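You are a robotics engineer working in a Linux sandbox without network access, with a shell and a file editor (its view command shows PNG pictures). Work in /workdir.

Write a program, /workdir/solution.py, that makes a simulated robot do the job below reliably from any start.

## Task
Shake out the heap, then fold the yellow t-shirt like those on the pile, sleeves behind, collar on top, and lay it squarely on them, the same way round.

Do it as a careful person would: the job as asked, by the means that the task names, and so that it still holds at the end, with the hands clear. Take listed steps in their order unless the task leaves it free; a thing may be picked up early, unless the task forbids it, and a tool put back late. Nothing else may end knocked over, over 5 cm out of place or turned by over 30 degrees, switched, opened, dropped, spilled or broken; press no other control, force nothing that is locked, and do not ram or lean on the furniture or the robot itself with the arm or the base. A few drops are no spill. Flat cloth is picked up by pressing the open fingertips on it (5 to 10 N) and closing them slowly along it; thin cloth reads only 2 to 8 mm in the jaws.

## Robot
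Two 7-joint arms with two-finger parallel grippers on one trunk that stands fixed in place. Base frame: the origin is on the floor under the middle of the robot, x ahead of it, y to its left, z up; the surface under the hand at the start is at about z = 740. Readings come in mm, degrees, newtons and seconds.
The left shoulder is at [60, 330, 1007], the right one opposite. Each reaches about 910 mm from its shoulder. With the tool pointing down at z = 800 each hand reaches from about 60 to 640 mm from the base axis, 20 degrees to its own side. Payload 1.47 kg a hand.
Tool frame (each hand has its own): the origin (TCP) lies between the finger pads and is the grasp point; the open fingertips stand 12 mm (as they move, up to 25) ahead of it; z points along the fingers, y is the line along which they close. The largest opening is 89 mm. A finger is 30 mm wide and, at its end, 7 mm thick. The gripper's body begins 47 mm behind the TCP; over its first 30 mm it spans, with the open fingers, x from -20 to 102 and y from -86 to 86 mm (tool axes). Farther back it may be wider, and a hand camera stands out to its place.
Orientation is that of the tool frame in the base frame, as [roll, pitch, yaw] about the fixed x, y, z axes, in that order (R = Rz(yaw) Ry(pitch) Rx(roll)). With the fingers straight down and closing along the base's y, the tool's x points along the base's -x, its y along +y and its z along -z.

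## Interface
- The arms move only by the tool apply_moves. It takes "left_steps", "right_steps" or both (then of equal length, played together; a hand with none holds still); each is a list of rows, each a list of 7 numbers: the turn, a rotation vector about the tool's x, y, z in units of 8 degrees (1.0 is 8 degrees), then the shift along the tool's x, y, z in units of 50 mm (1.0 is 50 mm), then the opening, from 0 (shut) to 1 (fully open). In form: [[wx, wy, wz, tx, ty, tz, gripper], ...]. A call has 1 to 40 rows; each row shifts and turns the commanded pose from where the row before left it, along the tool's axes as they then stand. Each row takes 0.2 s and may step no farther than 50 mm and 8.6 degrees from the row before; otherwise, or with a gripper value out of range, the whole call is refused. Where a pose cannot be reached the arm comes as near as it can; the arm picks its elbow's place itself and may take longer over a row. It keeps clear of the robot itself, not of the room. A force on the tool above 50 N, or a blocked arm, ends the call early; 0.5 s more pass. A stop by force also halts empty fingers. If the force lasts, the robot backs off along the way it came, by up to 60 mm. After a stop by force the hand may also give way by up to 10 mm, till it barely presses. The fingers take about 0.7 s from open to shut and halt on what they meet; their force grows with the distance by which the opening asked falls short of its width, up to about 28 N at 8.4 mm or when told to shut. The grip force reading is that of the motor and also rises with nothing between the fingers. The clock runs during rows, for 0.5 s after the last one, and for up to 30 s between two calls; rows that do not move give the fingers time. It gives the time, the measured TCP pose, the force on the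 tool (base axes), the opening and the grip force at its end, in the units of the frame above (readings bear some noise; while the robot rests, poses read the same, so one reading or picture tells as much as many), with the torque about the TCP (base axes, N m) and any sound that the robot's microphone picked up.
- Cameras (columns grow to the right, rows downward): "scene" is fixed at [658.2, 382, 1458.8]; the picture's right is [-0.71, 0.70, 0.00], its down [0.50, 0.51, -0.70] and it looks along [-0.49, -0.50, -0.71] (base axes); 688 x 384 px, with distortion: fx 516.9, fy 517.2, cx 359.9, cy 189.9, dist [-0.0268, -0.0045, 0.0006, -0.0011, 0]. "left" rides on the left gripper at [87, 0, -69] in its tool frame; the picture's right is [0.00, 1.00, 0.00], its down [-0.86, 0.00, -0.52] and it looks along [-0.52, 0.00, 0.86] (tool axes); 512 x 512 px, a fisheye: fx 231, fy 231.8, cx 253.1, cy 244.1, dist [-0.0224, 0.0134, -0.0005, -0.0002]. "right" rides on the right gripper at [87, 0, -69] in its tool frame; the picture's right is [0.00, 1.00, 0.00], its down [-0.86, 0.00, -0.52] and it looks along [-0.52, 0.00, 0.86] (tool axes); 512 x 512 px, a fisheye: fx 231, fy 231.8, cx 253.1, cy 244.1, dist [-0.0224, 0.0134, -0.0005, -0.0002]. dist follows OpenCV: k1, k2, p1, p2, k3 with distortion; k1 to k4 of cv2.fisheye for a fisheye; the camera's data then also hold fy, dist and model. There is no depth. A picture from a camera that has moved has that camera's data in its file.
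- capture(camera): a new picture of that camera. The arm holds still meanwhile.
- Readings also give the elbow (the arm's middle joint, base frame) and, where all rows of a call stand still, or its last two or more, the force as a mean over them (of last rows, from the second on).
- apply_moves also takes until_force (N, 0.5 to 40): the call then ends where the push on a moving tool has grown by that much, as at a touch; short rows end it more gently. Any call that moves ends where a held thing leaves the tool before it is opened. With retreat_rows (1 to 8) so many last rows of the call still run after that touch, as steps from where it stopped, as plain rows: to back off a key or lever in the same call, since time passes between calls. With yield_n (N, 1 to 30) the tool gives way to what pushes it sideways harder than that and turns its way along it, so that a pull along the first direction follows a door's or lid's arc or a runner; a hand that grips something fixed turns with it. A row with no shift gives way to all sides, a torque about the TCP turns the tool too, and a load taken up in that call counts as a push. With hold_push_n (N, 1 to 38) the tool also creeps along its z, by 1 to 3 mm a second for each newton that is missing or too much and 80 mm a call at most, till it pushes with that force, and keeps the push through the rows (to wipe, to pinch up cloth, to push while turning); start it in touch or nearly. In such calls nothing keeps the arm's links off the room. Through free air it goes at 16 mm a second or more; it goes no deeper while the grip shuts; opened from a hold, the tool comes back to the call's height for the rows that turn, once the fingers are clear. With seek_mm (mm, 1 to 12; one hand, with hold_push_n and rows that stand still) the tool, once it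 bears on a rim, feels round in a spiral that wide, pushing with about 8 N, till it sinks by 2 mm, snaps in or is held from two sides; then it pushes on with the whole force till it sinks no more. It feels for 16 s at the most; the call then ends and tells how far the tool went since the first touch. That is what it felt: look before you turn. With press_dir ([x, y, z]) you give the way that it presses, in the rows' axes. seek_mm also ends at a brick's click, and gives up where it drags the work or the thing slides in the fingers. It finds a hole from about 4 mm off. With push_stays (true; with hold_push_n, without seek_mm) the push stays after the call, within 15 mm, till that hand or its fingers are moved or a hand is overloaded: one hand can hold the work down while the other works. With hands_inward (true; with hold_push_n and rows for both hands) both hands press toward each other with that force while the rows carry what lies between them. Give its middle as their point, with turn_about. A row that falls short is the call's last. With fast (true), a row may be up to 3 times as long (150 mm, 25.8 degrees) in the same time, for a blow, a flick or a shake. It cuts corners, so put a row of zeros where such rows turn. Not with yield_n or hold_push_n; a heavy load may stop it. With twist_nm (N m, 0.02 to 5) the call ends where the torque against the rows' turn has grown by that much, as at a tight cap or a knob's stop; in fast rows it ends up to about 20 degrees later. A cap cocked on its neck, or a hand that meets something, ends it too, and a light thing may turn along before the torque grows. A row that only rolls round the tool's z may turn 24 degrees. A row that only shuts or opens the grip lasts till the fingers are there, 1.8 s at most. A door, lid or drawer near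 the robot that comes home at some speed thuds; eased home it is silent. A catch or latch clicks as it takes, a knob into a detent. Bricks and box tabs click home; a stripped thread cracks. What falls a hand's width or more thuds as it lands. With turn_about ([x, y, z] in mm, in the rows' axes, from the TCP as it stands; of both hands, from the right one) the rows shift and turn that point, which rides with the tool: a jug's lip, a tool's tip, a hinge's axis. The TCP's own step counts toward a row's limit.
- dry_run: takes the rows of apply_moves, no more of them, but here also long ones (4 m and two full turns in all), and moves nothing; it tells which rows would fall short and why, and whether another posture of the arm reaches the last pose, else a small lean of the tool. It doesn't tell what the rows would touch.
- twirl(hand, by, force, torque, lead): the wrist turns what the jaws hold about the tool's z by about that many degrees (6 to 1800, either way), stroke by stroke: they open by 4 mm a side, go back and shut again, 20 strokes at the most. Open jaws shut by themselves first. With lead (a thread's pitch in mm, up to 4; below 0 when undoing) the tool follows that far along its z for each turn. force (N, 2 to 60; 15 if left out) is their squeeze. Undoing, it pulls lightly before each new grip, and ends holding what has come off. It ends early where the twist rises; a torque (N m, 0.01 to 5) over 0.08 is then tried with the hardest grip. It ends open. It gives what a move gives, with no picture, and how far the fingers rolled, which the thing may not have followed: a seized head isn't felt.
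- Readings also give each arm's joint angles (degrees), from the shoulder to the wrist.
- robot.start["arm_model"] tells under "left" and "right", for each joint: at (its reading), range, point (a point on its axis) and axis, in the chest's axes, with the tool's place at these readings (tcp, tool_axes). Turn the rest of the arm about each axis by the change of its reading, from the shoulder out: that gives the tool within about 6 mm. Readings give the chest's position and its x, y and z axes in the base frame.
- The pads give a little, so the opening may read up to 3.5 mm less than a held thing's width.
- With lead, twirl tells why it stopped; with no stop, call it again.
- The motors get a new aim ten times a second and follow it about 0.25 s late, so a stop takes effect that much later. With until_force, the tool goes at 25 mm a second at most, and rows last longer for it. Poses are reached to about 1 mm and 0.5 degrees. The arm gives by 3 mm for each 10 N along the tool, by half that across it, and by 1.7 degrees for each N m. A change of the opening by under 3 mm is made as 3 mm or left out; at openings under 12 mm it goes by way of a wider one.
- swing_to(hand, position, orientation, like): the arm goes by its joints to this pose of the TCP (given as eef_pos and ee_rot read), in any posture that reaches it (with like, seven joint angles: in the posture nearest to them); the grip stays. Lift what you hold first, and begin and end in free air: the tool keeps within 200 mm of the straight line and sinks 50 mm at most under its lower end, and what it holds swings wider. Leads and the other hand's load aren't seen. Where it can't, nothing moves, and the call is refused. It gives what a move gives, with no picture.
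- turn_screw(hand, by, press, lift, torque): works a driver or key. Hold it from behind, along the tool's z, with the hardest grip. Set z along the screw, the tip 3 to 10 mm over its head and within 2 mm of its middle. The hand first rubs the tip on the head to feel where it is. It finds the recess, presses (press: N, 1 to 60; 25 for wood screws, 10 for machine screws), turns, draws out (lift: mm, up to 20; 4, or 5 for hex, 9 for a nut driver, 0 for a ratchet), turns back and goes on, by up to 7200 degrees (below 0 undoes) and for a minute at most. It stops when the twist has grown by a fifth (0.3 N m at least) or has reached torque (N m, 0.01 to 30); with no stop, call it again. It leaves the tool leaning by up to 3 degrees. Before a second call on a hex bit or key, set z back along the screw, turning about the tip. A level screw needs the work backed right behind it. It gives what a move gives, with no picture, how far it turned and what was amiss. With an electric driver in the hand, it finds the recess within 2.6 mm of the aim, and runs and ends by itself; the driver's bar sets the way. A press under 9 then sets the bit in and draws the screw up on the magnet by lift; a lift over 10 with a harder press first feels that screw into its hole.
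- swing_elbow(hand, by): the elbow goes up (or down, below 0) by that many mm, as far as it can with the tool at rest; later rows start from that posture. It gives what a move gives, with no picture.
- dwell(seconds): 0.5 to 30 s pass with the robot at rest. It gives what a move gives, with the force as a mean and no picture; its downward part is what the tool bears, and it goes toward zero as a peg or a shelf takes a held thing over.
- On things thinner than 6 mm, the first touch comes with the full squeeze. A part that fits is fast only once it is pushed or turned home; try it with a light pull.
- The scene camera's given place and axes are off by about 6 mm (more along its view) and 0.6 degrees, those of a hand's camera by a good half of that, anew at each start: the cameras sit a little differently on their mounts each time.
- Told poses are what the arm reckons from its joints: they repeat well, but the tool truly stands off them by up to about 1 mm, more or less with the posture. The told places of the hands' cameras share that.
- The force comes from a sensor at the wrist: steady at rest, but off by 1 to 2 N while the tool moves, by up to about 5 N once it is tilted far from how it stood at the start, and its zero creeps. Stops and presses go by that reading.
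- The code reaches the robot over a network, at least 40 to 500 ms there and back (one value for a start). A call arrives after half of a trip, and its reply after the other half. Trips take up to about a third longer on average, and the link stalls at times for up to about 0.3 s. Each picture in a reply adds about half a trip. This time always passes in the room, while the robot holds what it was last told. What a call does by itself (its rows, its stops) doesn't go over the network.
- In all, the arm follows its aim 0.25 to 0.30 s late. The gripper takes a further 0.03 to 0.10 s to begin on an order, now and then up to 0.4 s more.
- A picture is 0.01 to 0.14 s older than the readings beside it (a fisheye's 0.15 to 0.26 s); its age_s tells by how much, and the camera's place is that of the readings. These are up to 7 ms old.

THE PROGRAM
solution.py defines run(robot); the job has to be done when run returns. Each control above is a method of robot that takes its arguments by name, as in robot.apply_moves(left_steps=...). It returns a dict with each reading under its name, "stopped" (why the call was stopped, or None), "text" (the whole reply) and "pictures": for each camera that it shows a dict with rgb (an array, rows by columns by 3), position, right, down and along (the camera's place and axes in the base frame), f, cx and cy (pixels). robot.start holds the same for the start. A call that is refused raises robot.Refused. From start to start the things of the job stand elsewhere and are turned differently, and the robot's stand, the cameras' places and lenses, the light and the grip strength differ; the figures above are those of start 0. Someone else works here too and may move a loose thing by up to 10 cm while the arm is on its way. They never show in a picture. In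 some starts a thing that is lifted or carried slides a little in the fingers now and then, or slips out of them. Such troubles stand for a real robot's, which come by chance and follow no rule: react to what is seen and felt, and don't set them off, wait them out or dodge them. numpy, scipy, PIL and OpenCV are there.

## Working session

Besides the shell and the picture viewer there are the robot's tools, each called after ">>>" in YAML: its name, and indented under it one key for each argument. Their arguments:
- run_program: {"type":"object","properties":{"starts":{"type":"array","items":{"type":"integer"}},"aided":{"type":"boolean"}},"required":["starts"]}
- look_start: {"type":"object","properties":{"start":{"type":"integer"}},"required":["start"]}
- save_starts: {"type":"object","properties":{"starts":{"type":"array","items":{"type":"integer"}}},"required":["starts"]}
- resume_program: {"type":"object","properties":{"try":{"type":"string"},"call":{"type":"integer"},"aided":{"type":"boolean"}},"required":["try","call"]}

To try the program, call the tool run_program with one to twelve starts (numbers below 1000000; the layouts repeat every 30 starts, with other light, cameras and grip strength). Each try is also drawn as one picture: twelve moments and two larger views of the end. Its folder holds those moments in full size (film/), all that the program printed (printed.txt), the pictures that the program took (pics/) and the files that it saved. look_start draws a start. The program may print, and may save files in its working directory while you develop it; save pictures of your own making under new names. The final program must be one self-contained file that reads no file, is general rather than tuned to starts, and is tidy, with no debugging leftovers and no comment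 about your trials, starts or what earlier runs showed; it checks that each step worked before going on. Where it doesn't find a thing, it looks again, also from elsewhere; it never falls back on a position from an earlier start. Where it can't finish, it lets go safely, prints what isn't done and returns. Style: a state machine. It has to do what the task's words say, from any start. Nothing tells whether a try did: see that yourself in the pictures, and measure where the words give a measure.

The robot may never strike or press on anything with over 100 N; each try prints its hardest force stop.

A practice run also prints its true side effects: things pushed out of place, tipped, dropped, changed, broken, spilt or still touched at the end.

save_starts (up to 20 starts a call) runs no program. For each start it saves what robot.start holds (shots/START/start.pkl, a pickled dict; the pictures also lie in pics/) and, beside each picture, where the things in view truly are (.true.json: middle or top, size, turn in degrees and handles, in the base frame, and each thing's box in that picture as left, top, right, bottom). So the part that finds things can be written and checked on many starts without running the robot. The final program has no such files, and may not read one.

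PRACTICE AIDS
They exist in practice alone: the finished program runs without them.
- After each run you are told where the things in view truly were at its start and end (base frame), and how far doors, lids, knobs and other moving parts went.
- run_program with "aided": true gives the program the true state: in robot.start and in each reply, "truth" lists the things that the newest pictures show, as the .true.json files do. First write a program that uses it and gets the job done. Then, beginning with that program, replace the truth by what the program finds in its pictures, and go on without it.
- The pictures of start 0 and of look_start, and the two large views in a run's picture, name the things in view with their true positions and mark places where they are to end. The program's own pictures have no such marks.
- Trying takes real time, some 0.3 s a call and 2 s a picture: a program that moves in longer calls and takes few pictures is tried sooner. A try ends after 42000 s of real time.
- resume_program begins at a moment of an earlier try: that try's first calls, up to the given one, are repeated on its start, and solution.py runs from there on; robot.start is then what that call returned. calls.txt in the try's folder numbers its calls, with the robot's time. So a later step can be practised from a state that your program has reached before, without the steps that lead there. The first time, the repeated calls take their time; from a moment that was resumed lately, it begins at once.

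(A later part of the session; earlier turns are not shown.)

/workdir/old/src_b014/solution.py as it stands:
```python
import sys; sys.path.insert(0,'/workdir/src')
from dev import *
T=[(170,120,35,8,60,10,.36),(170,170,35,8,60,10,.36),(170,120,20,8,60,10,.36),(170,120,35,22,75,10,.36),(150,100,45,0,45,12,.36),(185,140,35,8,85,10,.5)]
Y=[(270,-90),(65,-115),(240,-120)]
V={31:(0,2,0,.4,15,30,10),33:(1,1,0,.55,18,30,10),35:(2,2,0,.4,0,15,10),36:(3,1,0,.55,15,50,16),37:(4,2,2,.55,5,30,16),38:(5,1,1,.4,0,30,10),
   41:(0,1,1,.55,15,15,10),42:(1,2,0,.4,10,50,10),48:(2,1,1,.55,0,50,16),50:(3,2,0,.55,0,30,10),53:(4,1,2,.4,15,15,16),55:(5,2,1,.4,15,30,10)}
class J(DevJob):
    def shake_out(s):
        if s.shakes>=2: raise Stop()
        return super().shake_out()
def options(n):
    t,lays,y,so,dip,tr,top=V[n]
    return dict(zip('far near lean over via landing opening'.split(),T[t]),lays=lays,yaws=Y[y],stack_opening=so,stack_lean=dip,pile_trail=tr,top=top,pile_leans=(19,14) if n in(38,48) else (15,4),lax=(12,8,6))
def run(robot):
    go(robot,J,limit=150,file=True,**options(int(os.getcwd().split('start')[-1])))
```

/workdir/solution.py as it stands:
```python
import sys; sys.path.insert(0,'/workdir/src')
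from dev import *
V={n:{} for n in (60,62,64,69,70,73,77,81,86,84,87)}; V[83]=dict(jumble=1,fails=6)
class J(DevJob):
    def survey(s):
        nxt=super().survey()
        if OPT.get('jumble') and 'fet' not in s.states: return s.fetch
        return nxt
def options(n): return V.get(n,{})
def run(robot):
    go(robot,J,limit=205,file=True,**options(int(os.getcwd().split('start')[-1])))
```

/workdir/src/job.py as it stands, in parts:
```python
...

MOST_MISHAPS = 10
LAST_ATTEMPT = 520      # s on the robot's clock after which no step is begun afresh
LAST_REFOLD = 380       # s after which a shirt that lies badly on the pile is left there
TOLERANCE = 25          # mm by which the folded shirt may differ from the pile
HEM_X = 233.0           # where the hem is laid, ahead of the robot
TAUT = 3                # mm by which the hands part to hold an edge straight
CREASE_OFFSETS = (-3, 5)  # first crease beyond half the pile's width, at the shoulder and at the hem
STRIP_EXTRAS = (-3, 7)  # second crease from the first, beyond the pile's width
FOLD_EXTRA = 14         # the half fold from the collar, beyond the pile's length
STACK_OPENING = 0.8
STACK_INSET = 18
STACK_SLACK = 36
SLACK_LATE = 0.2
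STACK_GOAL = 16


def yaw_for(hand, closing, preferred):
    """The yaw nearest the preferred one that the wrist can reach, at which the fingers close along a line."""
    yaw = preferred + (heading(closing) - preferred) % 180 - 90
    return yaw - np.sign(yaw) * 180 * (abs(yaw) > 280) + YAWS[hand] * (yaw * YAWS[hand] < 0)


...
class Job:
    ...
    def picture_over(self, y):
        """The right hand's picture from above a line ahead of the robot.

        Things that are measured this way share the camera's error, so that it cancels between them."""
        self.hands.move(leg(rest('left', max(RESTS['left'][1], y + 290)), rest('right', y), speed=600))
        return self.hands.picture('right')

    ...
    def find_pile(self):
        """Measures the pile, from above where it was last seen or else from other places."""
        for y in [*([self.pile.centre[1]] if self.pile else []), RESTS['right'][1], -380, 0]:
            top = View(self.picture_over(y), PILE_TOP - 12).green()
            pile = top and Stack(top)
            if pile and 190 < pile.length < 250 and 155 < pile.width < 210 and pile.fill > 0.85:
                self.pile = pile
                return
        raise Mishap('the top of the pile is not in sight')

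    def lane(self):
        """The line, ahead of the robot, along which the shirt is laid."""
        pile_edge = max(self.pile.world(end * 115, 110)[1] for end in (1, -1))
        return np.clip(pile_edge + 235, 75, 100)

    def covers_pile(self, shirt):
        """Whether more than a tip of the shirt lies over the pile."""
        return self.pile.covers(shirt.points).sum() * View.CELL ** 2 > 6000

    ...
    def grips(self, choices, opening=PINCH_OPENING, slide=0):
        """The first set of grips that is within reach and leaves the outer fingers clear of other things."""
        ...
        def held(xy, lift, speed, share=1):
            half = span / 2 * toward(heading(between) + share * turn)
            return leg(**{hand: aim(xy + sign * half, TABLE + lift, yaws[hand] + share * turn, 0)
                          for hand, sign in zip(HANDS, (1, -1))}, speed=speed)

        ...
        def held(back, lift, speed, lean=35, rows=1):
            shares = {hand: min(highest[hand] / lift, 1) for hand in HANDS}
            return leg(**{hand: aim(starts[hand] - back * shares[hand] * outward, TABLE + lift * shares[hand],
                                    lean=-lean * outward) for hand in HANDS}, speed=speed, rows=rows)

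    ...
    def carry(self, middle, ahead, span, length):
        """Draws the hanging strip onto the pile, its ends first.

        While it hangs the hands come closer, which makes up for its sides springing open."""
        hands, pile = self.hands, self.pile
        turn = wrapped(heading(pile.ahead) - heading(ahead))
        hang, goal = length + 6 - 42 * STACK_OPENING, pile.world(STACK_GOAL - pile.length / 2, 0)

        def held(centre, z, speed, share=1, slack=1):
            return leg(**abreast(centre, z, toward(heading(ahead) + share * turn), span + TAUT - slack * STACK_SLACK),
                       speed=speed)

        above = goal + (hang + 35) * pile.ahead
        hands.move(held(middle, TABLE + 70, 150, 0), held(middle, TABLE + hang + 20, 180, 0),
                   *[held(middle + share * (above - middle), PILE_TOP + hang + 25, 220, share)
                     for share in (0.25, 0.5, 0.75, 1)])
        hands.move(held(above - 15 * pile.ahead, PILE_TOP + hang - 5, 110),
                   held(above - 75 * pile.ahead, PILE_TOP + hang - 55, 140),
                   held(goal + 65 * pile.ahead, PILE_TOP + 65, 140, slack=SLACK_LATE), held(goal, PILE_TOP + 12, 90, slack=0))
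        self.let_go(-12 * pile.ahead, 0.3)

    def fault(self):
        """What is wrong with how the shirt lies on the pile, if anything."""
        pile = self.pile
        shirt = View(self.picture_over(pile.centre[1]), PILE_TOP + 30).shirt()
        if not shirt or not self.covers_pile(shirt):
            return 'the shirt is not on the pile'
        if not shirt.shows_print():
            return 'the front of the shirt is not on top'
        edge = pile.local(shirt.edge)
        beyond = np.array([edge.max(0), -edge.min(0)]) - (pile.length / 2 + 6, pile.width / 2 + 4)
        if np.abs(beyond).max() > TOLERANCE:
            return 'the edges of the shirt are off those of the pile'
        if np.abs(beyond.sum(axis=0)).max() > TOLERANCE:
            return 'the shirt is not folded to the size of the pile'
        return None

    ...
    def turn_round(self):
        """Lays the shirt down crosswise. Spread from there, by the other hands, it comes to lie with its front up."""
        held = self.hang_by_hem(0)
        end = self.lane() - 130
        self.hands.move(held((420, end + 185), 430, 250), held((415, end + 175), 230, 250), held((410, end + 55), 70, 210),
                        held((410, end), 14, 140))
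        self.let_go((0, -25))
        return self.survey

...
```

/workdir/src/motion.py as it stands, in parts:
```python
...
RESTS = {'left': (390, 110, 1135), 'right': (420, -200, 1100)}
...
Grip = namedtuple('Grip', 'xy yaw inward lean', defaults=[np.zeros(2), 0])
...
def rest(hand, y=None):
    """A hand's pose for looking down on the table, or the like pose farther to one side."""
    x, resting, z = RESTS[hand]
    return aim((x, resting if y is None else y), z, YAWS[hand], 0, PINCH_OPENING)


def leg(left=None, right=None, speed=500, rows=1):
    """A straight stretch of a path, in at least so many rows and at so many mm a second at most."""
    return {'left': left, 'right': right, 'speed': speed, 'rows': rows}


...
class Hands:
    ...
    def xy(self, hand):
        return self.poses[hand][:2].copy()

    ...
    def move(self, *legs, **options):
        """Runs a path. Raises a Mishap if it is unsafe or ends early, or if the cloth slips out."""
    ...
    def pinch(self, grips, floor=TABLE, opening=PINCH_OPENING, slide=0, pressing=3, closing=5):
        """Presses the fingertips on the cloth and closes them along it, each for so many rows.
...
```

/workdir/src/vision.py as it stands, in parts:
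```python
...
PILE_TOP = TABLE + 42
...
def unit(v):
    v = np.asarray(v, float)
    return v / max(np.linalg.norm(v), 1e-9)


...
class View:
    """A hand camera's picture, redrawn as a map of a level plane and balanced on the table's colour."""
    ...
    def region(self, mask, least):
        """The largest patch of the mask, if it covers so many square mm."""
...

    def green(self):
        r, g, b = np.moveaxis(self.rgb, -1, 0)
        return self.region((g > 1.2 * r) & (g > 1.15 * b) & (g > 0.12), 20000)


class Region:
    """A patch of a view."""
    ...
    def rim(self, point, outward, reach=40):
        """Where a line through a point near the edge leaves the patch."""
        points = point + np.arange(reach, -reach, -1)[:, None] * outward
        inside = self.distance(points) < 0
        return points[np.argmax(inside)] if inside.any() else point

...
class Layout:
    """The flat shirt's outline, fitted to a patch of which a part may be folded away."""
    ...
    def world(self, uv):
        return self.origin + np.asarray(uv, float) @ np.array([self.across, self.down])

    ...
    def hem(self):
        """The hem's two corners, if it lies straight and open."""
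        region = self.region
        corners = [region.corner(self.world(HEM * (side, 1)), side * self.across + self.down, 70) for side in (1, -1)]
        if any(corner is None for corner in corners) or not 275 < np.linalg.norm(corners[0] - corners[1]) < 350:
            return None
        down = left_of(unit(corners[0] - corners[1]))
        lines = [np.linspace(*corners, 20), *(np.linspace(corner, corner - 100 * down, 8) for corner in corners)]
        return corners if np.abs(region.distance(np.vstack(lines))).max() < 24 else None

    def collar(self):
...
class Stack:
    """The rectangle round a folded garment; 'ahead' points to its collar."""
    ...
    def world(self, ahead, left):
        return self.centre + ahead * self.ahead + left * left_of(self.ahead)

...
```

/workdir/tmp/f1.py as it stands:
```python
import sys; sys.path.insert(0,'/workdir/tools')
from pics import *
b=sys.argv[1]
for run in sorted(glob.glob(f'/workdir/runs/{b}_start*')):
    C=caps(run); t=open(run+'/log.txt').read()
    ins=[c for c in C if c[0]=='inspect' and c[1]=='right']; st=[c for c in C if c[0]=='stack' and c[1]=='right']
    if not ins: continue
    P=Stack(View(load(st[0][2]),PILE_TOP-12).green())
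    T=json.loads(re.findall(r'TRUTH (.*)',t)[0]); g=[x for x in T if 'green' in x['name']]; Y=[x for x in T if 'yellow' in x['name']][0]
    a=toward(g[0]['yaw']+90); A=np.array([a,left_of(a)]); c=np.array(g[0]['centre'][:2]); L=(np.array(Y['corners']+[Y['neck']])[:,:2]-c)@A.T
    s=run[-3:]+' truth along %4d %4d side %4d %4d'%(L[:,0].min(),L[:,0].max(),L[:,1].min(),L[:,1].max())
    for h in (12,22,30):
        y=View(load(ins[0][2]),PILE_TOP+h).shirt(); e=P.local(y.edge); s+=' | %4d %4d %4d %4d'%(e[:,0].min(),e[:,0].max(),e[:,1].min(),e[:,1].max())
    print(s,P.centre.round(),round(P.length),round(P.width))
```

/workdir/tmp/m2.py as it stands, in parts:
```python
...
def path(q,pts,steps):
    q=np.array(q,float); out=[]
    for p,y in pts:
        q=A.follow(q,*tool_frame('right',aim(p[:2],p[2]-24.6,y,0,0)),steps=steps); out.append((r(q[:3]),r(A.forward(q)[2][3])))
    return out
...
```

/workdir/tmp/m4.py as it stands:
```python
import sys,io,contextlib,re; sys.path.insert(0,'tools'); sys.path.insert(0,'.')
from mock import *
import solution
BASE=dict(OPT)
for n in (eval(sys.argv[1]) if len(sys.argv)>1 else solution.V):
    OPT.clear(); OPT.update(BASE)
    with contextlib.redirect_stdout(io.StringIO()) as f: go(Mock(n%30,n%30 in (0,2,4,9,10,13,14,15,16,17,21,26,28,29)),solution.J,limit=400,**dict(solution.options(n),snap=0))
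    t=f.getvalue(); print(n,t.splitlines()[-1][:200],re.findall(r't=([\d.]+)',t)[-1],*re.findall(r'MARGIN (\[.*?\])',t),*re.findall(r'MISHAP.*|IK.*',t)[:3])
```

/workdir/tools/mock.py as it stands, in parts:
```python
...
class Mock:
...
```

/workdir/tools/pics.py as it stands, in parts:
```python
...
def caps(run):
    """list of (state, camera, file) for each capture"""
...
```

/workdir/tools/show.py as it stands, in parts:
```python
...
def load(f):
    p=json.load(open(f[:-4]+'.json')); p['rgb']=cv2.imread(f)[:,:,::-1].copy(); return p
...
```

```bash
cd /workdir; cp -r src old/src_b018; cat > tmp/p1.py <<'E'
import sys; sys.path.insert(0,'/workdir/tools')
from pics import *
out=[]; G=[]
for b in ('014','015','016','017','018'):
  for run in sorted(glob.glob(f'/workdir/runs/{b}_start*')):
    try: C=[c for c in caps(run) if c[1]=='right']
    except: continue
    P=[]
    for c in C:
        if c[0]=='inspect':
            v=View(load(c[2]),PILE_TOP); r_,g,b_=np.moveaxis(v.rgb,-1,0); R=v.region((g>1.2*r_)&(g>1.15*b_)&(g>.12),1); G.append(round(R.area) if R else 0); continue
        g=View(load(c[2]),PILE_TOP-12).green()
        if g: K=Stack(g); P+=[K.centre]*bool(190<K.length<250 and 155<K.width<210 and K.fill>.85)
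    if len(P)>1: out.append(round(np.ptp(P,axis=0).max()))
print(out); print(G)
E
python tmp/p1.py; head -c 1500 runs/018_start62/calls.txt
```

```text
[1, 1, 0, 0, 0, 0, 0, 0, 0, 1, 1, 0, 1, 0, 0, 0, 0, 0, 1, 0, 1, 0, 0, 4, 6, 4, 2, 2, 3, 5, 4, 3, 4, 10, 9, 3, 6, 7, 2, 2, 5, 7]
[0, 0, 0, 0, 0, 0, 0, 0, 0, 0, 0, 0, 0, 0, 0, 0, 0, 0, 0, 0, 0, 0, 0, 0, 0, 0, 0, 0, 0, 0, 0, 0, 0, 0, 0, 0, 0, 0, 0, 0, 0, 0]
1 4.0 s swing_to
2 8.1 s swing_to
3 9.4 s apply_moves
4 9.5 s capture
5 10.4 s apply_moves
6 10.4 s capture
7 13.3 s apply_moves
8 15.5 s apply_moves
9 17.9 s apply_moves
10 22.1 s apply_moves
11 24.7 s apply_moves
12 27.7 s apply_moves
13 33.3 s apply_moves
14 34.5 s apply_moves
15 36.7 s apply_moves
16 36.8 s capture
17 40.3 s apply_moves
18 42.5 s apply_moves
19 45.2 s apply_moves
20 52.3 s apply_moves
21 53.9 s apply_moves
22 55.9 s apply_moves
23 57.1 s swing_to
24 57.1 s capture
25 59.9 s apply_moves
26 62.1 s apply_moves
27 65.5 s apply_moves
28 69.3 s apply_moves
29 70.9 s apply_moves
30 73.3 s apply_moves
31 75.0 s swing_to
32 75.1 s capture
33 77.9 s apply_moves
34 80.1 s apply_moves
35 83.3 s apply_moves
36 90.4 s apply_moves
37 92.8 s apply_moves
38 95.5 s apply_moves
39 97.0 s swing_to
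40 97.1 s capture
41 100.0 s apply_moves
42 100.0 s capture
43 102.5 s apply_moves
44 102.5 s capture
45 104.0 s apply_moves
46 105.2 s swing_to
47 105.2 s capture
48 108.4 s apply_moves
49 110.6 s apply_moves
50 114.8 s apply_moves
51 117.0 s apply_moves
52 119.0 s apply_moves
53 120.2 s swing_to
54 120.3 s capture
55 122.8 s apply_moves
56 125.0 s apply_moves
57 129.2 s apply_moves
58 132.2 s apply_moves
59 134.7 s apply_moves
60 136.8 s swing_to
61 136.9 s capture
62 138.8 s apply_moves
63 138.9 s capture
64 140.6 s apply_moves
65 140.7 s capture
66 143.5 s apply_moves
67 146.8 s apply_moves
68 152.2 s apply_moves
69 155.8 s apply_moves
70 158.9 s apply_moves
71 161.4 s apply_mo
```

```bash
cd /workdir; cat > tmp/p2.py <<'E'
import sys; sys.path.insert(0,'/workdir/tools')
from pics import *
A=[]
for b in ('017','018'):
  for run in sorted(glob.glob(f'/workdir/runs/{b}_start*')):
    C=[c for c in caps(run) if c[1]=='right']; a=[c for c in C if c[0]=='start']; s=[c for c in C if c[0]=='stack']
    if not s: continue
    K=[Stack(View(load(c[2]),PILE_TOP-12).green()) for c in (a[0],s[0])]
    A.append([K[0].centre[1],K[0].width,K[1].width,K[0].length,K[1].length]); 
A=np.array(sorted(A)); print(A.round().astype(int)); print(A.mean(0).round(1),A.std(0).round(1))
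E
python tmp/p2.py
```

```text
[[-395  179  182  217  218]
 [-393  181  185  221  220]
 [-375  177  179  215  217]
 [-363  180  181  218  218]
 [-356  183  184  220  220]
 [-344  183  183  219  220]
 [-332  182  183  219  220]
 [-309  180  181  218  218]
 [-308  179  178  214  215]
 [-302  183  182  219  219]
 [-299  180  181  216  217]
 [-282  180  181  217  218]
 [-279  180  180  217  217]
 [-240  183  182  220  220]
 [-234  180  180  216  216]
 [-234  182  181  218  219]
 [-230  184  184  222  221]
 [-230  182  182  219  219]
 [-220  176  176  212  213]]
[-301.4  180.7  181.3  217.7  218.1] [57.6  2.1  2.1  2.3  2. ]
```

```bash
cd /workdir; python - <<'E'
p='src/job.py'; s=open(p).read()
def rep(a,b,n=1):
    global s
    assert s.count(a)==n,(s.count(a),a); s=s.replace(a,b)
head=s[s.index('MOST_MISHAPS = 10'):s.index('\n\ndef yaw_for')]
rep(head,'''MOST_MISHAPS = 10
LAST_ATTEMPT = 520        # s on the robot's clock after which no step is begun afresh
LAST_REFOLD = 380         # s after which a shirt that lies badly on the pile is left there
TOLERANCE = 25            # by how much the folded shirt's size and edges may differ from the pile's
HEM_X = 233               # where the hem is laid, ahead of the robot
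TAUT = 3                  # by how much the hands part to hold an edge straight
CREASE_EXTRAS = (-5, 4)   # first crease beyond half the pile's width, at the shoulder and at the hem
STRIP_EXTRAS = (-8, 4)    # second crease from the first, beyond the pile's width
FOLD_EXTRA = 15           # half fold from the collar, beyond the pile's length
STACK_OPENING = 0.8       # opening that gathers all layers of the strip
STACK_INSET = 18          # grips from the strip's edges
STACK_SLACK = 36          # by how much the hands come closer while the strip hangs
STACK_GOAL = (16, 3)      # where the grips end, ahead and left of the middle of the pile's near edge
''')
rep('CREASE_OFFSETS','CREASE_EXTRAS')
rep('pile.world(STACK_GOAL - pile.length / 2, 0)','pile.world(STACK_GOAL[0] - pile.length / 2, STACK_GOAL[1])')
rep('slack=SLACK_LATE','slack=0.2')
rep('''        end = self.lane() - 130
        self.hands.move(held((420, end + 185), 430, 250), held((415, end + 175), 230, 250), held((410, end + 55), 70, 210),
                        held((410, end), 14, 140))
''','''        end = self.lane() - 135
        self.hands.move(held((420, 65), 430, 250), held((415, 100), 300, 250), held((410, end + 190), 185, 250),
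                        held((410, end + 58), 62, 210), held((410, end), 14, 140))
''')
rep('''        shirt = View(self.picture_over(pile.centre[1]), PILE_TOP + 30).shirt()
        if not shirt or not self.covers_pile(shirt):
            return 'the shirt is not on the pile'
''','''        view = View(self.picture_over(pile.centre[1]), PILE_TOP + 30)
        shirt = view.shirt()
        if not shirt or not self.covers_pile(shirt) or view.green(5000):
            return 'the shirt does not cover the pile'
''')
rep('PILE_TOP - 12).green()','PILE_TOP - 12).green(20000)')
open(p,'w').write(s)
p='src/vision.py'; s=open(p).read()
rep('''    def green(self):
''','''    def green(self, least):
''')
rep('(g > 0.12), 20000)','(g > 0.12), least)')
rep('''        lines = [np.linspace(*corners, 20), *(np.linspace(corner, corner - 100 * down, 8) for corner in corners)]
        return corners if np.abs(region.distance(np.vstack(lines))).max() < 24 else None
''','''        hem, sides = np.linspace(*corners, 20), np.linspace(corners, corners - 100 * down, 8)
        return corners if np.abs(region.distance(hem)).max() < 24 and np.abs(region.distance(sides)).max() < 35 else None
''')
open(p,'w').write(s)
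E
sed -i 's/\.green()/.green(20000)/' tmp/f1.py tmp/p1.py tmp/p2.py
python tmp/t2.py | tail -8; python tmp/m4.py; python tools/mock.py 13 "S=1,snap=0" | grep -A5 "== turn_round" | cut -c1-150
```

```text
231 70
('014_start53', 22, 315, [(-7, -1), (-3, 0), (-1, 3)], 46, True, 656)
('017_start67', 63, 243, [(-9, -1), (-23, -1), (-16, -1)], 203, False, 428)
('017_start79', 57, 316, [(-6, -1), (-2, 0), (-2, 1)], 43, True, 658)
('018_start69', 33, 311, [(-29, 0), (-1, 10), (-17, -1)], 76, False, 407)
('018_start73', 47, 261, [(-17, 9), (-60, -1), (-15, 28)], 45, False, 341)
accepted 158
60 beg so spr tr spr tu fs sta ins RESULT None along [-111, 113] sides [(93, -93), (92, -93), (93, -93)] pile [223, 187] 148.2
62 beg so spr tr spr tu fs sta ins RESULT None along [-111, 113] sides [(93, -93), (93, -92), (92, -92)] pile [222, 188] 148.2
64 beg so spr tr spr tu fs sta ins RESULT None along [-111, 113] sides [(92, -92), (92, -93), (92, -93)] pile [223, 187] 147.6
69 beg so spr tr spr tu fs sta ins RESULT None along [-111, 113] sides [(92, -92), (93, -92), (92, -93)] pile [222, 187] 147.4
70 beg so spr tr spr tu fs sta ins RESULT None along [-111, 113] sides [(93, -92), (93, -93), (92, -93)] pile [223, 188] 148.0
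73 beg so spr tr spr tu fs sta ins RESULT None along [-111, 113] sides [(92, -92), (92, -92), (93, -92)] pile [223, 187] 147.6
77 beg so spr tr spr tu fs sta ins RESULT None along [-110, 112] sides [(93, -92), (93, -92), (92, -93)] pile [221, 187] 148.2
81 beg so spr tr spr tu fs sta ins RESULT None along [-110, 113] sides [(93, -93), (92, -93), (92, -92)] pile [222, 187] 148.2
86 beg so spr tr spr tu fs sta ins RESULT None along [-111, 113] sides [(92, -93), (93, -92), (92, -92)] pile [223, 187] 148.0
84 beg so spr spr tu fs sta ins RESULT None along [-111, 113] sides [(92, -91), (92, -92), (92, -92)] pile [223, 186] 129.8
87 beg so spr spr tu fs sta ins RESULT None along [-111, 112] sides [(92, -92), (92, -92), (92, -92)] pile [222, 187] 130.0
83 beg fet do so spr spr tu fs sta ins RESULT None along [-111, 113] sides [(93, -92), (93, -93), (93, -93)] pile [223, 188] 149.4
== turn_round
25 ap7 t=54.4 l[252,241,774] F[0] g32.0|r[249,-43,771] F[0] g32.0 e0 j[25,1,32] m[122,78]  
26 ap8 t=56.8 l[265,241,771] F[0] g3.5|r[263,-43,767] F[0] g3.5 e0 j[24,4,30] m[129,131]  
27 ap13 t=60.2 l[578,102,1254] F[0] g3.5|r[295,99,1254] F[0] g3.5 e0 j[25,16,51] m[32,73]  
28 ap16 t=64.2 l[554,-36,779] F[0] g3.5|r[266,-34,779] F[0] g3.5 e0 j[7,3,47] m[26,129]  
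29 ap4 t=65.8 l[554,-61,793] F[0] g19.6|r[266,-59,793] F[0] g19.6 e0 j[7,-6,48] m[108,124]  
```

```bash
cd /workdir; cat > tools/build.py <<'E'
import re
HEAD='''"""Shakes out a t-shirt, folds it like those on the pile and lays it on them.

The shirt is shaken out by its sleeves and spread from its hem, front up. Both sides are folded behind,
and the strip that is left folds in half as it is lifted onto the pile. The shirt is looked at after
every step, and the next step is chosen by how it lies. Lengths are in mm, angles in degrees.
"""
from collections import namedtuple
from contextlib import suppress

import cv2
import numpy as np
from scipy import ndimage
from scipy.spatial.transform import Rotation
'''
out=HEAD
for name,title in (('vision','Seeing'),('motion','Moving'),('job','The job')):
    s=re.sub(r'^(import|from) .*\n','',open(f'/workdir/src/{name}.py').read(),flags=re.M).strip('\n')
    out+=f'\n\n# ---- {title} ----\n\n'+s+'\n'
open('/workdir/solution.py','w').write(out)
print(len(out.splitlines()),'lines; longest',max(map(len,out.splitlines())))
E
cp solution.py old/wrapper_018.py; python tools/build.py; python -m pyflakes solution.py 2>&1 | head; python - <<'E'
import ast,re,collections
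s=open('/workdir/solution.py').read(); t=ast.parse(s)
names=[n.name for n in ast.walk(t) if isinstance(n,(ast.FunctionDef,ast.ClassDef))]+re.findall(r'^\s*([A-Z_]+) =',s,re.M)
print([n for n in names if len(re.findall(r'\b%s\b'%n,s))<2])
print([(i+1,len(l)) for i,l in enumerate(s.splitlines()) if len(l)>125])
E
cat > tmp/m9.py <<'E'
"""the built file on the mock"""
import sys,io,contextlib; sys.path.insert(0,'/workdir/tools'); sys.path.insert(0,'/workdir')
import mock, solution as S
from mock import *
real=S.View.__init__; mock.real=real; S.View.__init__=mock.init
S.Layout.shows_front=lambda s: bool(s.region.view.front); S.Region.shows_print=lambda s: True
short=dict(shake_out='so',spread='spr',turn_round='tr',fold_sides='fs',stack='sta',draw_out='do',inspect='ins')
for n in eval(sys.argv[1]):
    M=Mock(n,n in (0,2,4,9,10,13,14,15,16,17,21,26,28,29)); J=S.Job(M)
    class P:
        states=property(lambda s:[short.get(d.__name__,'') for d in J.done])
    M.job=P(); J.run(); print(n,round(M.t),[d.__name__ for d in J.done if d.__name__!='survey'])
E
python tmp/m9.py "(10,11,18,21)"
```

```text
1034 lines; longest 127
python3.13: No module named pyflakes
['__call__']
[(807, 127)]
The shirt lies folded on the pile.
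10 148 ['start', 'shake_out', 'spread', 'turn_round', 'spread', 'true_up', 'fold_sides', 'stack', 'inspect']
The shirt lies folded on the pile.
11 130 ['start', 'shake_out', 'spread', 'spread', 'true_up', 'fold_sides', 'stack', 'inspect']
The shirt lies folded on the pile.
18 130 ['start', 'shake_out', 'spread', 'spread', 'true_up', 'fold_sides', 'stack', 'inspect']
The shirt lies folded on the pile.
21 148 ['start', 'shake_out', 'spread', 'turn_round', 'spread', 'true_up', 'fold_sides', 'stack', 'inspect']
```

```bash
cd /workdir; sed -n '1,32p;325,375p;590,1034p' solution.py
```

```text
"""Shakes out a t-shirt, folds it like those on the pile and lays it on them.

The shirt is shaken out by its sleeves and spread from its hem, front up. Both sides are folded behind,
and the strip that is left folds in half as it is lifted onto the pile. The shirt is looked at after
every step, and the next step is chosen by how it lies. Lengths are in mm, angles in degrees.
"""
from collections import namedtuple
from contextlib import suppress

import cv2
import numpy as np
from scipy import ndimage
from scipy.spatial.transform import Rotation


# ---- Seeing ----

TABLE = 740.0
PILE_TOP = TABLE + 42

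# Outline of the flat shirt: u runs across it, v from the collar down to the hem.
NECK, SHOULDER, SLEEVE, CUFF, ARMPIT, HEM = np.array(
    [(51, 0), (133, 45), (255, 112), (204, 193), (164, 183), (161, 420)], float)
HALF_OUTLINE = np.array([(0, 20), (28, 15), NECK, SHOULDER, SLEEVE, CUFF, ARMPIT, HEM])
OUTLINE = np.vstack([HALF_OUTLINE, HALF_OUTLINE[:0:-1] * (-1, 1)])
NECKLINE = np.array([61.0, 75.0])


def unit(v):
    v = np.asarray(v, float)
    return v / max(np.linalg.norm(v), 1e-9)

        low, high = np.percentile(self.local(self.region.edge), [3, 97], axis=0)
        self.centre = self.world(*(low + high) / 2)
        self.length, self.width = high - low + View.CELL
        self.fill = self.region.area / (self.length * self.width)

    def notch(self, end):
        """How much deeper the middle of one end lies than its flanks."""
        depth = [self.region.distance(self.world(end * (self.length / 2 + 5), left)) for left in (-55, 0, 55)]
        return depth[1] - (depth[0] + depth[2]) / 2


# ---- Moving ----

HANDS = ('left', 'right')
SHOULDERS = {'left': np.array([60.0, 330, 1007]), 'right': np.array([60.0, -330, 1007])}
RESTS = {'left': (390, 110, 1135), 'right': (420, -200, 1100)}
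ASIDE = {'left': 390, 'right': -300}
POSTURES = {'left': (33, -19, 0, 106, 0, 93, 33), 'right': (1, -18, 15, 109, 5, 89, 15)}
YAWS = {'left': 180, 'right': -180}
WALL = -515.0
FINGERTIP = 24.6
PINCH_OPENING = 0.36
EMPTY_GAP = 0.55
ROW_TIME = 0.2
LEAST_ROOM = (-8, -5)

Grip = namedtuple('Grip', 'xy yaw inward lean', defaults=[np.zeros(2), 0])


class Mishap(Exception):
    """A step did not work, so the shirt has to be looked at afresh."""


def aim(xy=None, z=None, yaw=None, lean=None, grip=None):
    """A hand's pose: fingertip place, yaw, lean of the fingers (a level vector, degrees) and opening.

    What is left out stays as it is."""
    parts = [(xy, 2), (z, 1), (yaw, 1), (lean, 2), (grip, 1)]
    return np.concatenate([np.full(size, np.nan if part is None else part, float) for part, size in parts])


def rest(hand, y=None):
    """A hand's pose for looking down on the table, or the like pose farther to one side."""
    x, resting, z = RESTS[hand]
    return aim((x, resting if y is None else y), z, YAWS[hand], 0, PINCH_OPENING)


def leg(left=None, right=None, speed=500, rows=1):
    """A straight stretch of a path, in at least so many rows and at so many mm a second at most."""
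    return {'left': left, 'right': right, 'speed': speed, 'rows': rows}

            if not grips:
                return
        self.move(leg(**{hand: aim(grip=opening) for hand in HANDS}, rows=2))
        raise Mishap('a pinch took no cloth')

    def picture(self, hand):
        picture = self.robot.capture(camera=hand)['pictures'][hand]
        return dict(picture, position=picture['position'] - self.camera_errors[hand])


# ---- The job ----

MOST_MISHAPS = 10
LAST_ATTEMPT = 520        # s on the robot's clock after which no step is begun afresh
LAST_REFOLD = 380         # s after which a shirt that lies badly on the pile is left there
TOLERANCE = 25            # by how much the folded shirt's size and edges may differ from the pile's
HEM_X = 233               # where the hem is laid, ahead of the robot
TAUT = 3                  # by how much the hands part to hold an edge straight
CREASE_EXTRAS = (-5, 4)   # first crease beyond half the pile's width, at the shoulder and at the hem
STRIP_EXTRAS = (-8, 4)    # second crease from the first, beyond the pile's width
FOLD_EXTRA = 15           # half fold from the collar, beyond the pile's length
STACK_OPENING = 0.8       # opening that gathers all layers of the strip
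STACK_INSET = 18          # grips from the strip's edges
STACK_SLACK = 36          # by how much the hands come closer while the strip hangs
STACK_GOAL = (16, 3)      # where the grips end, ahead and left of the middle of the pile's near edge


def yaw_for(hand, closing, preferred):
    """The yaw nearest the preferred one that the wrist can reach, at which the fingers close along a line."""
    yaw = preferred + (heading(closing) - preferred) % 180 - 90
    return yaw - np.sign(yaw) * 180 * (abs(yaw) > 280) + YAWS[hand] * (yaw * YAWS[hand] < 0)


def in_reach(hand, point):
    return 175 < np.linalg.norm(point - SHOULDERS[hand][:2]) < 730 and point[0] > 195


def paired(points, leftward=90):
    """Shares two points out among the hands."""
    return dict(zip(HANDS, sorted(points, key=lambda point: -point @ toward(leftward))))


def abreast(centre, z, ahead, span):
    """Poses for both hands side by side, their fingers closing along a line.

    The right one leans away from the wall and the left one away from the right one's camera."""
    leftward = left_of(ahead)
    spots = {hand: centre + side * span / 2 * leftward for hand, side in zip(HANDS, (1, -1))}
    right = max(0, (WALL + 85 - spots['right'][1]) / 4.5)
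    left = max(0, (175 - span + 1.9 * right) / 2.55)
    return {hand: aim(spots[hand], z, yaw + heading(ahead), -lean * leftward)
            for hand, yaw, lean in zip(HANDS, (270, -90), (left, right))}


class Job:
    """The state machine. Each state is a method that returns the next state, or None at the end."""

    def __init__(self, robot):
        self.hands = Hands(robot)
        self.shirt = self.layout = self.pile = self.clearance = None
        self.things = np.zeros(View.SHAPE, bool)
        self.done = []
        self.mishaps = self.mishaps_in_a_row = self.lays = 0
        self.held_by_sleeves = False

    def run(self):
        state = self.start
        while state:
            try:
                following = state()
                self.done.append(state)
                if state not in (self.survey, self.recover):
                    self.mishaps_in_a_row = 0
            except (Mishap, self.hands.robot.Refused) as mishap:
                print(f'{state.__name__}: {mishap}')
                self.mishaps += 1
                self.mishaps_in_a_row += 1
                following = self.recover if self.mishaps_in_a_row < 6 else self.give_up
            state = following

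    # Looking

    def rising(self):
        """Legs that take the hands up off the table, a little toward their rests."""
        hands = self.hands
        up = {hand: aim(hands.xy(hand) + 0.12 * (RESTS[hand][:2] - hands.xy(hand)), max(hands.height(hand), TABLE + 130))
              for hand in HANDS}
        return [leg(**up, speed=300)] if min(map(hands.height, HANDS)) < TABLE + 129 else []

    def withdraw(self):
        """Takes the empty hands up and back to their rests."""
        hands, rising = self.hands, self.rising()
        home = leg(rest('left'), rest('right'), speed=600)
        if abs(hands.joints('right')[2]) < 60 and hands.is_safe(hands.plan([*rising, home]), (5, 15)):
            hands.move(*rising, home)
        else:
            hands.move(*rising, leg(left=rest('left', np.clip(hands.xy('right')[1] + 290, RESTS['left'][1], ASIDE['left']))))
        for hand in ('right', 'left'):
            hands.settle(hand)

    def picture_over(self, y):
        """The right hand's picture from above a line ahead of the robot.

        Things that are measured this way share the camera's error, so that it cancels between them."""
        self.hands.move(leg(rest('left', max(RESTS['left'][1], y + 290)), rest('right', y), speed=600))
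        return self.hands.picture('right')

    def look(self):
        """Finds the shirt, and notes where other things stand."""
        self.withdraw()
        for hand in HANDS:
            view = View(self.hands.picture(hand))
            self.shirt = view.shirt()
            if self.shirt:
                open_to_view = view.seen & (self.shirt.distance.values > 14)
                self.things = np.where(open_to_view, view.things(open_to_view), self.things)
                self.clearance = Field(self.things | self.pile.covers(view.xy, 8), view.ORIGIN, view.CELL)
                return self.shirt
        raise Mishap('the shirt is not in sight')

    def find_pile(self):
        """Measures the pile, from above where it was last seen or else from other places."""
        for y in [*([self.pile.centre[1]] if self.pile else []), RESTS['right'][1], -380, 0]:
            top = View(self.picture_over(y), PILE_TOP - 12).green(20000)
            pile = top and Stack(top)
            if pile and 190 < pile.length < 250 and 155 < pile.width < 210 and pile.fill > 0.85:
                self.pile = pile
                return
        raise Mishap('the top of the pile is not in sight')

    def lane(self):
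        """The line, ahead of the robot, along which the shirt is laid."""
        pile_edge = max(self.pile.world(end * 115, 110)[1] for end in (1, -1))
        return np.clip(pile_edge + 235, 75, 100)

    def covers_pile(self, shirt):
        """Whether more than a tip of the shirt lies over the pile."""
        return self.pile.covers(shirt.points).sum() * View.CELL ** 2 > 6000

    # Handling

    def grips(self, choices, opening=PINCH_OPENING, slide=0):
        """The first set of grips that is within reach and leaves the outer fingers clear of other things."""
        hands = self.hands
        for grips in choices:
            fingers = [grip.xy - (45 * opening + 7 + slide) * grip.inward + side * left_of(grip.inward)
                       for grip in grips.values() for side in (-15, 0, 15)]
            if (self.clearance(fingers).min() > 8 and all(in_reach(hand, grip.xy) for hand, grip in grips.items())
                    and hands.is_safe(hands.plan([leg(**hands.over(grips, TABLE + lift, -slide, opening))
                                                  for lift in (75, 0)]))):
                return grips
        raise Mishap('there is no room for the fingers')

    def let_go(self, away=(0, 0), opening=0.22):
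        """Opens the fingers a little and slides them off the cloth."""
        hands = self.hands
        hands.move(leg(aim(grip=opening), aim(grip=opening)),
                   leg(**{hand: aim(hands.xy(hand) + away, hands.height(hand) + 14) for hand in HANDS}, speed=70))

    def shake(self, depth):
        """Legs that shake what the hands hold, twice."""
        hands = self.hands
        return 2 * [leg(**{hand: aim(z=hands.height(hand) - down) for hand in hands.holding}, speed=720)
                    for down in (depth, depth, 0, 0)]

    def stretch(self, longest):
        """Parts the hands till the cloth between them is taut. Gives the span for a slight pull."""
        hands = self.hands
        more = max(longest - hands.span(), 10) / 2 * unit(hands.xy('left') - hands.xy('right'))
        hands.move(leg(aim(hands.xy('left') + more), aim(hands.xy('right') - more), 25), until_force=2.5)
        return hands.span() - 10

    def far_corners(self):
        """The sleeves' tips if they can be told. Else, after a shake that didn't open the shirt, the corner that
        hung lowest and the held one that is farther from it. Else the two points that lie farthest apart."""
        again = self.done[-2] == self.shake_out
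        tips = None if again and self.held_by_sleeves else self.layout.sleeve_tips()
        self.held_by_sleeves = tips is not None
        if tips:
            return tips
        if not again:
            return self.shirt.ends()
        lowest = self.shirt.farthest((1, 0))
        held = [self.shirt.farthest((-0.5, side)) for side in (1, -1)]
        return lowest, max(held, key=lambda point: np.linalg.norm(point - lowest))

    def hang_by_hem(self, direction):
        """Takes both corners of the hem. Gives a function for legs that hold it taut, along the given direction."""
        hands, shirt, hem = self.hands, self.shirt, self.layout.hem()
        down = left_of(unit(hem[0] - hem[1]))
        corners = paired(hem, 90 - 60 * down[1])
        turn = wrapped(direction - heading(corners['left'] - corners['right']))
        hands.pinch(self.grips({hand: Grip(shirt.rim(corner + inset * unit(np.mean(hem, axis=0) - corner), down) - 15 * down,
                                           yaw_for(hand, down, 0.9 * YAWS[hand] - turn / 2), -down)
                                for hand, corner in corners.items()} for inset in range(17, 70, 4)))
        between = hands.xy('left') - hands.xy('right')
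        middle, span = hands.xy('right') + between / 2, hands.span() + TAUT
        yaws = {hand: hands.yaw(hand) for hand in HANDS}

        def held(xy, lift, speed, share=1):
            half = span / 2 * toward(heading(between) + share * turn)
            return leg(**{hand: aim(xy + sign * half, TABLE + lift, yaws[hand] + share * turn, 0)
                          for hand, sign in zip(HANDS, (1, -1))}, speed=speed)

        top = np.array([440.0, 100.0])
        hands.move(held(middle - 40 * down, 130, 250, 0),
                   *[held(middle + share * (top - middle), 300 + 190 * share, 350, share) for share in (0.25, 0.5, 0.75, 1)])
        return held

    def tuck(self, crease, outward):
        """Lifts one side by its crease and lays it down again with the sleeve and the side trailing underneath.

        The crease is given by a point at the shoulder and one at the hem. Gives these as they then lie."""
        hands, shirt = self.hands, self.shirt
        down = unit(crease[1] - crease[0])
        spots = shirt.rim(crease[0], -down) + 21 * down, shirt.rim(crease[1], down) - 19 * down
        far, near = HANDS if outward[1] > 0 else HANDS[::-1]
        hands.pinch({hand: Grip(spot, yaw_for(hand, outward, YAWS[hand]), -outward) for hand, spot in zip((far, near), spots)})
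        starts = {far: hands.xy(far) - TAUT / 2 * down, near: hands.xy(near) + TAUT / 2 * down}
        highest = {far: 170, near: 120}

        def held(back, lift, speed, lean=35, rows=1):
            shares = {hand: min(highest[hand] / lift, 1) for hand in HANDS}
            return leg(**{hand: aim(starts[hand] - back * shares[hand] * outward, TABLE + lift * shares[hand],
                                    lean=-lean * outward) for hand in HANDS}, speed=speed, rows=rows)

        hands.move(held(25, 75, 200, lean=0), held(145, 170, 200), held(145, 170, 200, rows=2), held(105, 139, 140),
                   held(51, 60, 140), held(-14, 10, 110))
        self.let_go(22 * outward)
        edge = self.look().straight_edge(spots[0] + 15 * down, spots[1] - 15 * down, outward)
        if edge is None:
            raise Mishap('a side does not lie folded behind')
        return edge + np.outer((-36, 34), down)

    def carry(self, middle, ahead, span, length):
        """Draws the hanging strip onto the pile, its ends first.

        While it hangs the hands come closer, which makes up for its sides springing open."""
        hands, pile = self.hands, self.pile
        turn = wrapped(heading(pile.ahead) - heading(ahead))
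        hang, goal = length + 6 - 42 * STACK_OPENING, pile.world(STACK_GOAL[0] - pile.length / 2, STACK_GOAL[1])

        def held(centre, z, speed, share=1, slack=1):
            return leg(**abreast(centre, z, toward(heading(ahead) + share * turn), span + TAUT - slack * STACK_SLACK),
                       speed=speed)

        above = goal + (hang + 35) * pile.ahead
        hands.move(held(middle, TABLE + 70, 150, 0), held(middle, TABLE + hang + 20, 180, 0),
                   *[held(middle + share * (above - middle), PILE_TOP + hang + 25, 220, share)
                     for share in (0.25, 0.5, 0.75, 1)])
        hands.move(held(above - 15 * pile.ahead, PILE_TOP + hang - 5, 110),
                   held(above - 75 * pile.ahead, PILE_TOP + hang - 55, 140),
                   held(goal + 65 * pile.ahead, PILE_TOP + 65, 140, slack=0.2), held(goal, PILE_TOP + 12, 90, slack=0))
        self.let_go(-12 * pile.ahead, 0.3)

    def fault(self):
        """What is wrong with how the shirt lies on the pile, if anything."""
        pile = self.pile
        view = View(self.picture_over(pile.centre[1]), PILE_TOP + 30)
        shirt = view.shirt()
        if not shirt or not self.covers_pile(shirt) or view.green(5000):
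            return 'the shirt does not cover the pile'
        if not shirt.shows_print():
            return 'the front of the shirt is not on top'
        edge = pile.local(shirt.edge)
        beyond = np.array([edge.max(0), -edge.min(0)]) - (pile.length / 2 + 6, pile.width / 2 + 4)
        if np.abs(beyond).max() > TOLERANCE:
            return 'the edges of the shirt are off those of the pile'
        if np.abs(beyond.sum(axis=0)).max() > TOLERANCE:
            return 'the shirt is not folded to the size of the pile'
        return None

    # States

    def start(self):
        for hand in ('right', 'left'):
            self.hands.settle(hand)
        self.find_pile()
        return self.survey

    def survey(self):
        """Looks at the shirt and picks the step that suits how it lies."""
        if self.mishaps > MOST_MISHAPS or self.hands.reading['clock'] > LAST_ATTEMPT:
            return self.give_up
        layout = self.layout = Layout.fit(self.look())
        if self.mishaps_in_a_row > 1 or self.covers_pile(self.shirt):
            return self.fetch
        if self.shake_out not in self.done or not layout.hem():
            return self.shake_out
        if layout.down[0] > -0.9:
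            return self.spread
        if not layout.shows_front():
            return self.turn_round
        if self.lays < 2:
            return self.spread
        return self.fold_sides if self.true_up in self.done else self.true_up

    def shake_out(self):
        """Takes the shirt by two far corners, shakes it between them and draws it onto the table."""
        hands, shirt, middle = self.hands, self.shirt, self.lane()
        corners, self.lays = self.far_corners(), 0
        shallowest, opening = (13, PINCH_OPENING) if self.held_by_sleeves else (24, 0.55)

        def choices():
            for depth in range(shallowest, 80, 3):
                for leftward in (90, 60, 120):
                    tips = paired(corners, leftward)
                    turn = wrapped(90 - heading(tips['left'] - tips['right']))
                    yield {hand: Grip(tip + depth * shirt.inward(tip), yaw_for(hand, shirt.inward(tip), YAWS[hand] - turn),
                                      shirt.inward(tip)) for hand, tip in tips.items()}

        def held(x, z, span, speed):
            return leg(aim((x, middle + span / 2), z, 180, 0), aim((x, middle - span / 2), z, -180, 0), speed)

        hands.pinch(self.grips(choices(), opening, slide=12), opening=opening, slide=12)
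        hands.move(leg(aim(z=885), aim(z=885), 300), held(480, 1135, hands.span(), 350))
        hands.move(held(480, 1135, self.stretch(330), 100), *self.shake(70))
        span = self.stretch(490)
        hands.move(held(480, 1135, span, 100), *self.shake(85), held(600, 1075, span, 250), held(580, 1015, span, 200),
                   held(335, 812, span, 225), held(280, 800, span - 70, 200) if span > 400 else held(255, 755, span, 200))
        self.let_go()
        return self.survey

    def spread(self):
        """Hangs the shirt from its hem, shakes it and draws it onto the table with the collar away from the robot."""
        held = self.hang_by_hem(90)
        self.lays += 1
        end, hang = np.array([HEM_X + 30, self.lane()]), HEM[1] - 22
        self.hands.move(*self.shake(70), held(end + (hang + 50, 0), hang + 40, 250), held(end + (hang + 25, 0), hang, 130),
                        held(end + (70, 0), 65, 210), held(end, 12, 120))
        self.let_go((-30, 0))
        return self.survey

    def turn_round(self):
        """Lays the shirt down crosswise. Spread from there, by the other hands, it comes to lie with its front up."""
        held = self.hang_by_hem(0)
        end = self.lane() - 135
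        self.hands.move(held((420, 65), 430, 250), held((415, 100), 300, 250), held((410, end + 190), 185, 250),
                        held((410, end + 58), 62, 210), held((410, end), 14, 140))
        self.let_go((0, -25))
        return self.survey

    def true_up(self):
        """Finds by how much each hand's camera misplaces the flat shirt. Turned half round, a camera errs the other way."""
        hands, first = self.hands, self.shirt
        hands.move(leg(left=aim(hands.xy('left') + (150, 0), yaw=0)))
        turned = View(hands.picture('left')).shirt()
        second = View(self.picture_over(first.centre[1])).shirt()
        if all(shirt and abs(shirt.area / first.area - 1) < 0.06 and np.linalg.norm(shirt.centre - first.centre) < 30
               for shirt in (turned, second)):
            for hand, shirt in zip(HANDS, (first, second)):
                hands.camera_errors[hand][:2] = shirt.centre - (first.centre + turned.centre) / 2
        return self.survey

    def fold_sides(self):
        """Folds both sides and their sleeves behind, so that a strip as wide as the pile is left."""
        collar, hem = self.layout.collar(), np.mean(self.layout.hem(), axis=0)
        leftward = left_of(unit(collar - hem))
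        middle = np.array([collar + 20 * unit(hem - collar), hem])
        crease = self.tuck(middle + np.outer(self.pile.width / 2 + np.array(CREASE_EXTRAS), leftward), leftward)
        self.tuck(crease - np.outer(self.pile.width + np.array(STRIP_EXTRAS), leftward), -leftward)
        return self.stack

    def stack(self):
        """Lifts the strip by its middle, so that it folds in half, and lays it on the pile with the collar on top."""
        self.find_pile()
        shirt = View(self.picture_over(self.shirt.centre[1]), TABLE + 6).shirt()
        strip = shirt and Stack(shirt, -self.layout.down)
        if not strip or strip.length < 385 or abs(strip.width - self.pile.width) > 35 or strip.fill < 0.8:
            raise Mishap('the shirt does not lie as an even strip')
        length, leftward = self.pile.length + FOLD_EXTRA, left_of(strip.ahead)
        fold = strip.local(shirt.edge)[:, 0].max() - length
        edges = [shirt.rim(strip.world(fold, side * strip.width / 2), side * leftward) for side in (1, -1)]
        middle, span = np.mean(edges, axis=0), np.linalg.norm(edges[0] - edges[1]) - 2 * STACK_INSET
        drift = 13 * strip.ahead
        self.hands.pinch({hand: Grip(pose[:2] - drift / 2, pose[3], drift / (40 * STACK_OPENING), pose[4:6])
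                          for hand, pose in abreast(middle, TABLE, strip.ahead, span).items()},
                         TABLE + 4, STACK_OPENING, closing=10)
        self.carry(middle + drift / 2, strip.ahead, span, length)
        return self.inspect

    def inspect(self):
        """Ends the job if the shirt lies well on the pile, and begins it anew if not."""
        self.withdraw()
        fault = self.fault()
        if fault and self.hands.reading['clock'] < LAST_REFOLD:
            print(f'inspect: {fault}')
            return self.survey
        print(f'Not done: {fault}.' if fault else 'The shirt lies folded on the pile.')
        return None

    def fetch(self):
        """Takes the shirt with one hand, from wherever it lies."""
        shirt = self.shirt
        spots = shirt.points[::7]
        merit = np.minimum(-shirt.distance(spots), self.clearance(spots) - 20)
        if self.covers_pile(shirt):
            shirt = View(self.picture_over(self.pile.centre[1]), PILE_TOP + 12).shirt() or shirt
            spots = shirt.points[::7]
            merit = -shirt.distance(spots) - np.linalg.norm(spots - self.pile.centre, axis=1) / 3
        for spot in spots[np.argsort(-merit)]:
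            hand, other = HANDS if spot[1] > 0 else HANDS[::-1]
            if in_reach(hand, spot):
                self.hands.move(leg(**{other: rest(other, ASIDE[other])}))
                self.hands.pinch({hand: Grip(spot, YAWS[hand])}, PILE_TOP, 0.5, pressing=18)
                return self.draw_out
        raise Mishap('the shirt is out of reach')

    def draw_out(self):
        """Lifts the shirt by the one hand that holds it and draws it out on the free table."""
        hands, lane = self.hands, self.lane()
        hand, other = HANDS if 'left' in hands.holding else HANDS[::-1]
        hands.move(leg(**{hand: aim(z=max(hands.height(hand), TABLE + 330)), other: rest(other, ASIDE[other])}, speed=300),
                   leg(**{hand: aim((520, lane), TABLE + 510, YAWS[hand], 0)}, speed=300))
        hands.move(*self.shake(70), *[leg(**{hand: aim((x, lane), TABLE + lift)}, speed=250)
                                      for x, lift in ((680, 510), (240, 25))])
        self.let_go()
        self.lays = 0
        return self.survey

    def recover(self):
        """Gives up all grips but one, and parts the hands."""
        hands = self.hands
        for hand in HANDS:
            hands.resync(hand)
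        keeper = min(hands.holding, key=lambda hand: abs(hands.xy(hand)[1] - 85), default=None)
        hands.move(leg(**{hand: aim() if hand == keeper else aim(grip=PINCH_OPENING) for hand in HANDS}, rows=2),
                   *self.rising())
        hands.move(leg(left=aim(hands.xy('left') + (0, np.clip(300 - hands.xy('left')[1], 0, 150))), speed=300))
        if keeper:
            return self.draw_out
        return self.survey if self.pile else self.start

    def give_up(self):
        """Lets go, gets the hands clear as far as they can move, and tells what is left to do."""
        hands = self.hands
        down = [leg(**{hand: aim(z=PILE_TOP + 60) for hand in hands.holding}, speed=150)]
        for step in (lambda: hands.holding and hands.move(*down), self.let_go, self.withdraw):
            with suppress(Mishap, hands.robot.Refused):
                step()
        print('Not done: the shirt does not lie folded on the pile.')


def run(robot):
    Job(robot).run()
```

```bash
cd /workdir; python - <<'E'
def rep(a,b,n=1):
    global s
    assert s.count(a)==n,(s.count(a),a); s=s.replace(a,b)
p='src/motion.py'; s=open(p).read()
rep('''RESTS = {'left': (390, 110, 1135), 'right': (420, -200, 1100)}
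ASIDE = {'left': 390, 'right': -300}
POSTURES = {'left': (33, -19, 0, 106, 0, 93, 33), 'right': (1, -18, 15, 109, 5, 89, 15)}
YAWS = {'left': 180, 'right': -180}
WALL = -515.0
FINGERTIP = 24.6
PINCH_OPENING = 0.36
EMPTY_GAP = 0.55
ROW_TIME = 0.2
LEAST_ROOM = (-8, -5)
''','''RESTS = {'left': (390, 110, 1135), 'right': (420, -200, 1100)}
POSTURES = {'left': (33, -19, 0, 106, 0, 93, 33), 'right': (1, -18, 15, 109, 5, 89, 15)}  # joint angles at rest
YAWS = {'left': 180, 'right': -180}   # at rest; at yaw 0 a hand's camera is on the robot's side
ASIDE = {'left': 390, 'right': -300}  # y at which a hand is out of the other one's way
WALL = -515                           # y of the wall on the right
FINGERTIP = 24.6                      # ahead of the TCP, with the fingers nearly shut
PINCH_OPENING = 0.36
EMPTY_GAP = 0.55                      # fingers closer than this hold no cloth
ROW_TIME = 0.2
LEAST_ROOM = (-8, -5)                 # between the arms and to the wall; their model is stouter than they are
''')
open(p,'w').write(s)
p='src/job.py'; s=open(p).read()
rep('''        hands.pinch({hand: Grip(spot, yaw_for(hand, outward, YAWS[hand]), -outward) for hand, spot in zip((far, near), spots)})
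''','''        hands.pinch({hand: Grip(spot, yaw_for(hand, outward, YAWS[hand]), -outward)
                     for hand, spot in zip((far, near), spots)})
''')
rep('''            hands.move(*rising, leg(left=rest('left', np.clip(hands.xy('right')[1] + 290, RESTS['left'][1], ASIDE['left']))))
''','''            aside = np.clip(hands.xy('right')[1] + 290, RESTS['left'][1], ASIDE['left'])
            hands.move(*rising, leg(left=rest('left', aside)))
''')
rep('''        hands.pinch(self.grips({hand: Grip(shirt.rim(corner + inset * unit(np.mean(hem, axis=0) - corner), down) - 15 * down,
''','''        centre = np.mean(hem, axis=0)
        hands.pinch(self.grips({hand: Grip(shirt.rim(corner + inset * unit(centre - corner), down) - 15 * down,
''')
rep('''                   *[held(middle + share * (top - middle), 300 + 190 * share, 350, share) for share in (0.25, 0.5, 0.75, 1)])
''','''                   *[held(middle + share * (top - middle), 300 + 190 * share, 350, share)
                     for share in (0.25, 0.5, 0.75, 1)])
''')
rep("        self.mishaps = self.mishaps_in_a_row = self.lays = 0\n","        self.mishaps = self.mishaps_in_a_row = 0\n        self.lays = 0  # times spread since it was shaken out; the second time smooths it\n")
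open(p,'w').write(s)
E
python tools/build.py; python tmp/m9.py "(13,12)"; md5sum solution.py; cp solution.py old/solution_v1.py
```

```text
1039 lines; longest 124
The shirt lies folded on the pile.
13 148 ['start', 'shake_out', 'spread', 'turn_round', 'spread', 'true_up', 'fold_sides', 'stack', 'inspect']
The shirt lies folded on the pile.
12 130 ['start', 'shake_out', 'spread', 'spread', 'true_up', 'fold_sides', 'stack', 'inspect']
6705e20fde286542f9b5628c452cb3ce  solution.py
```

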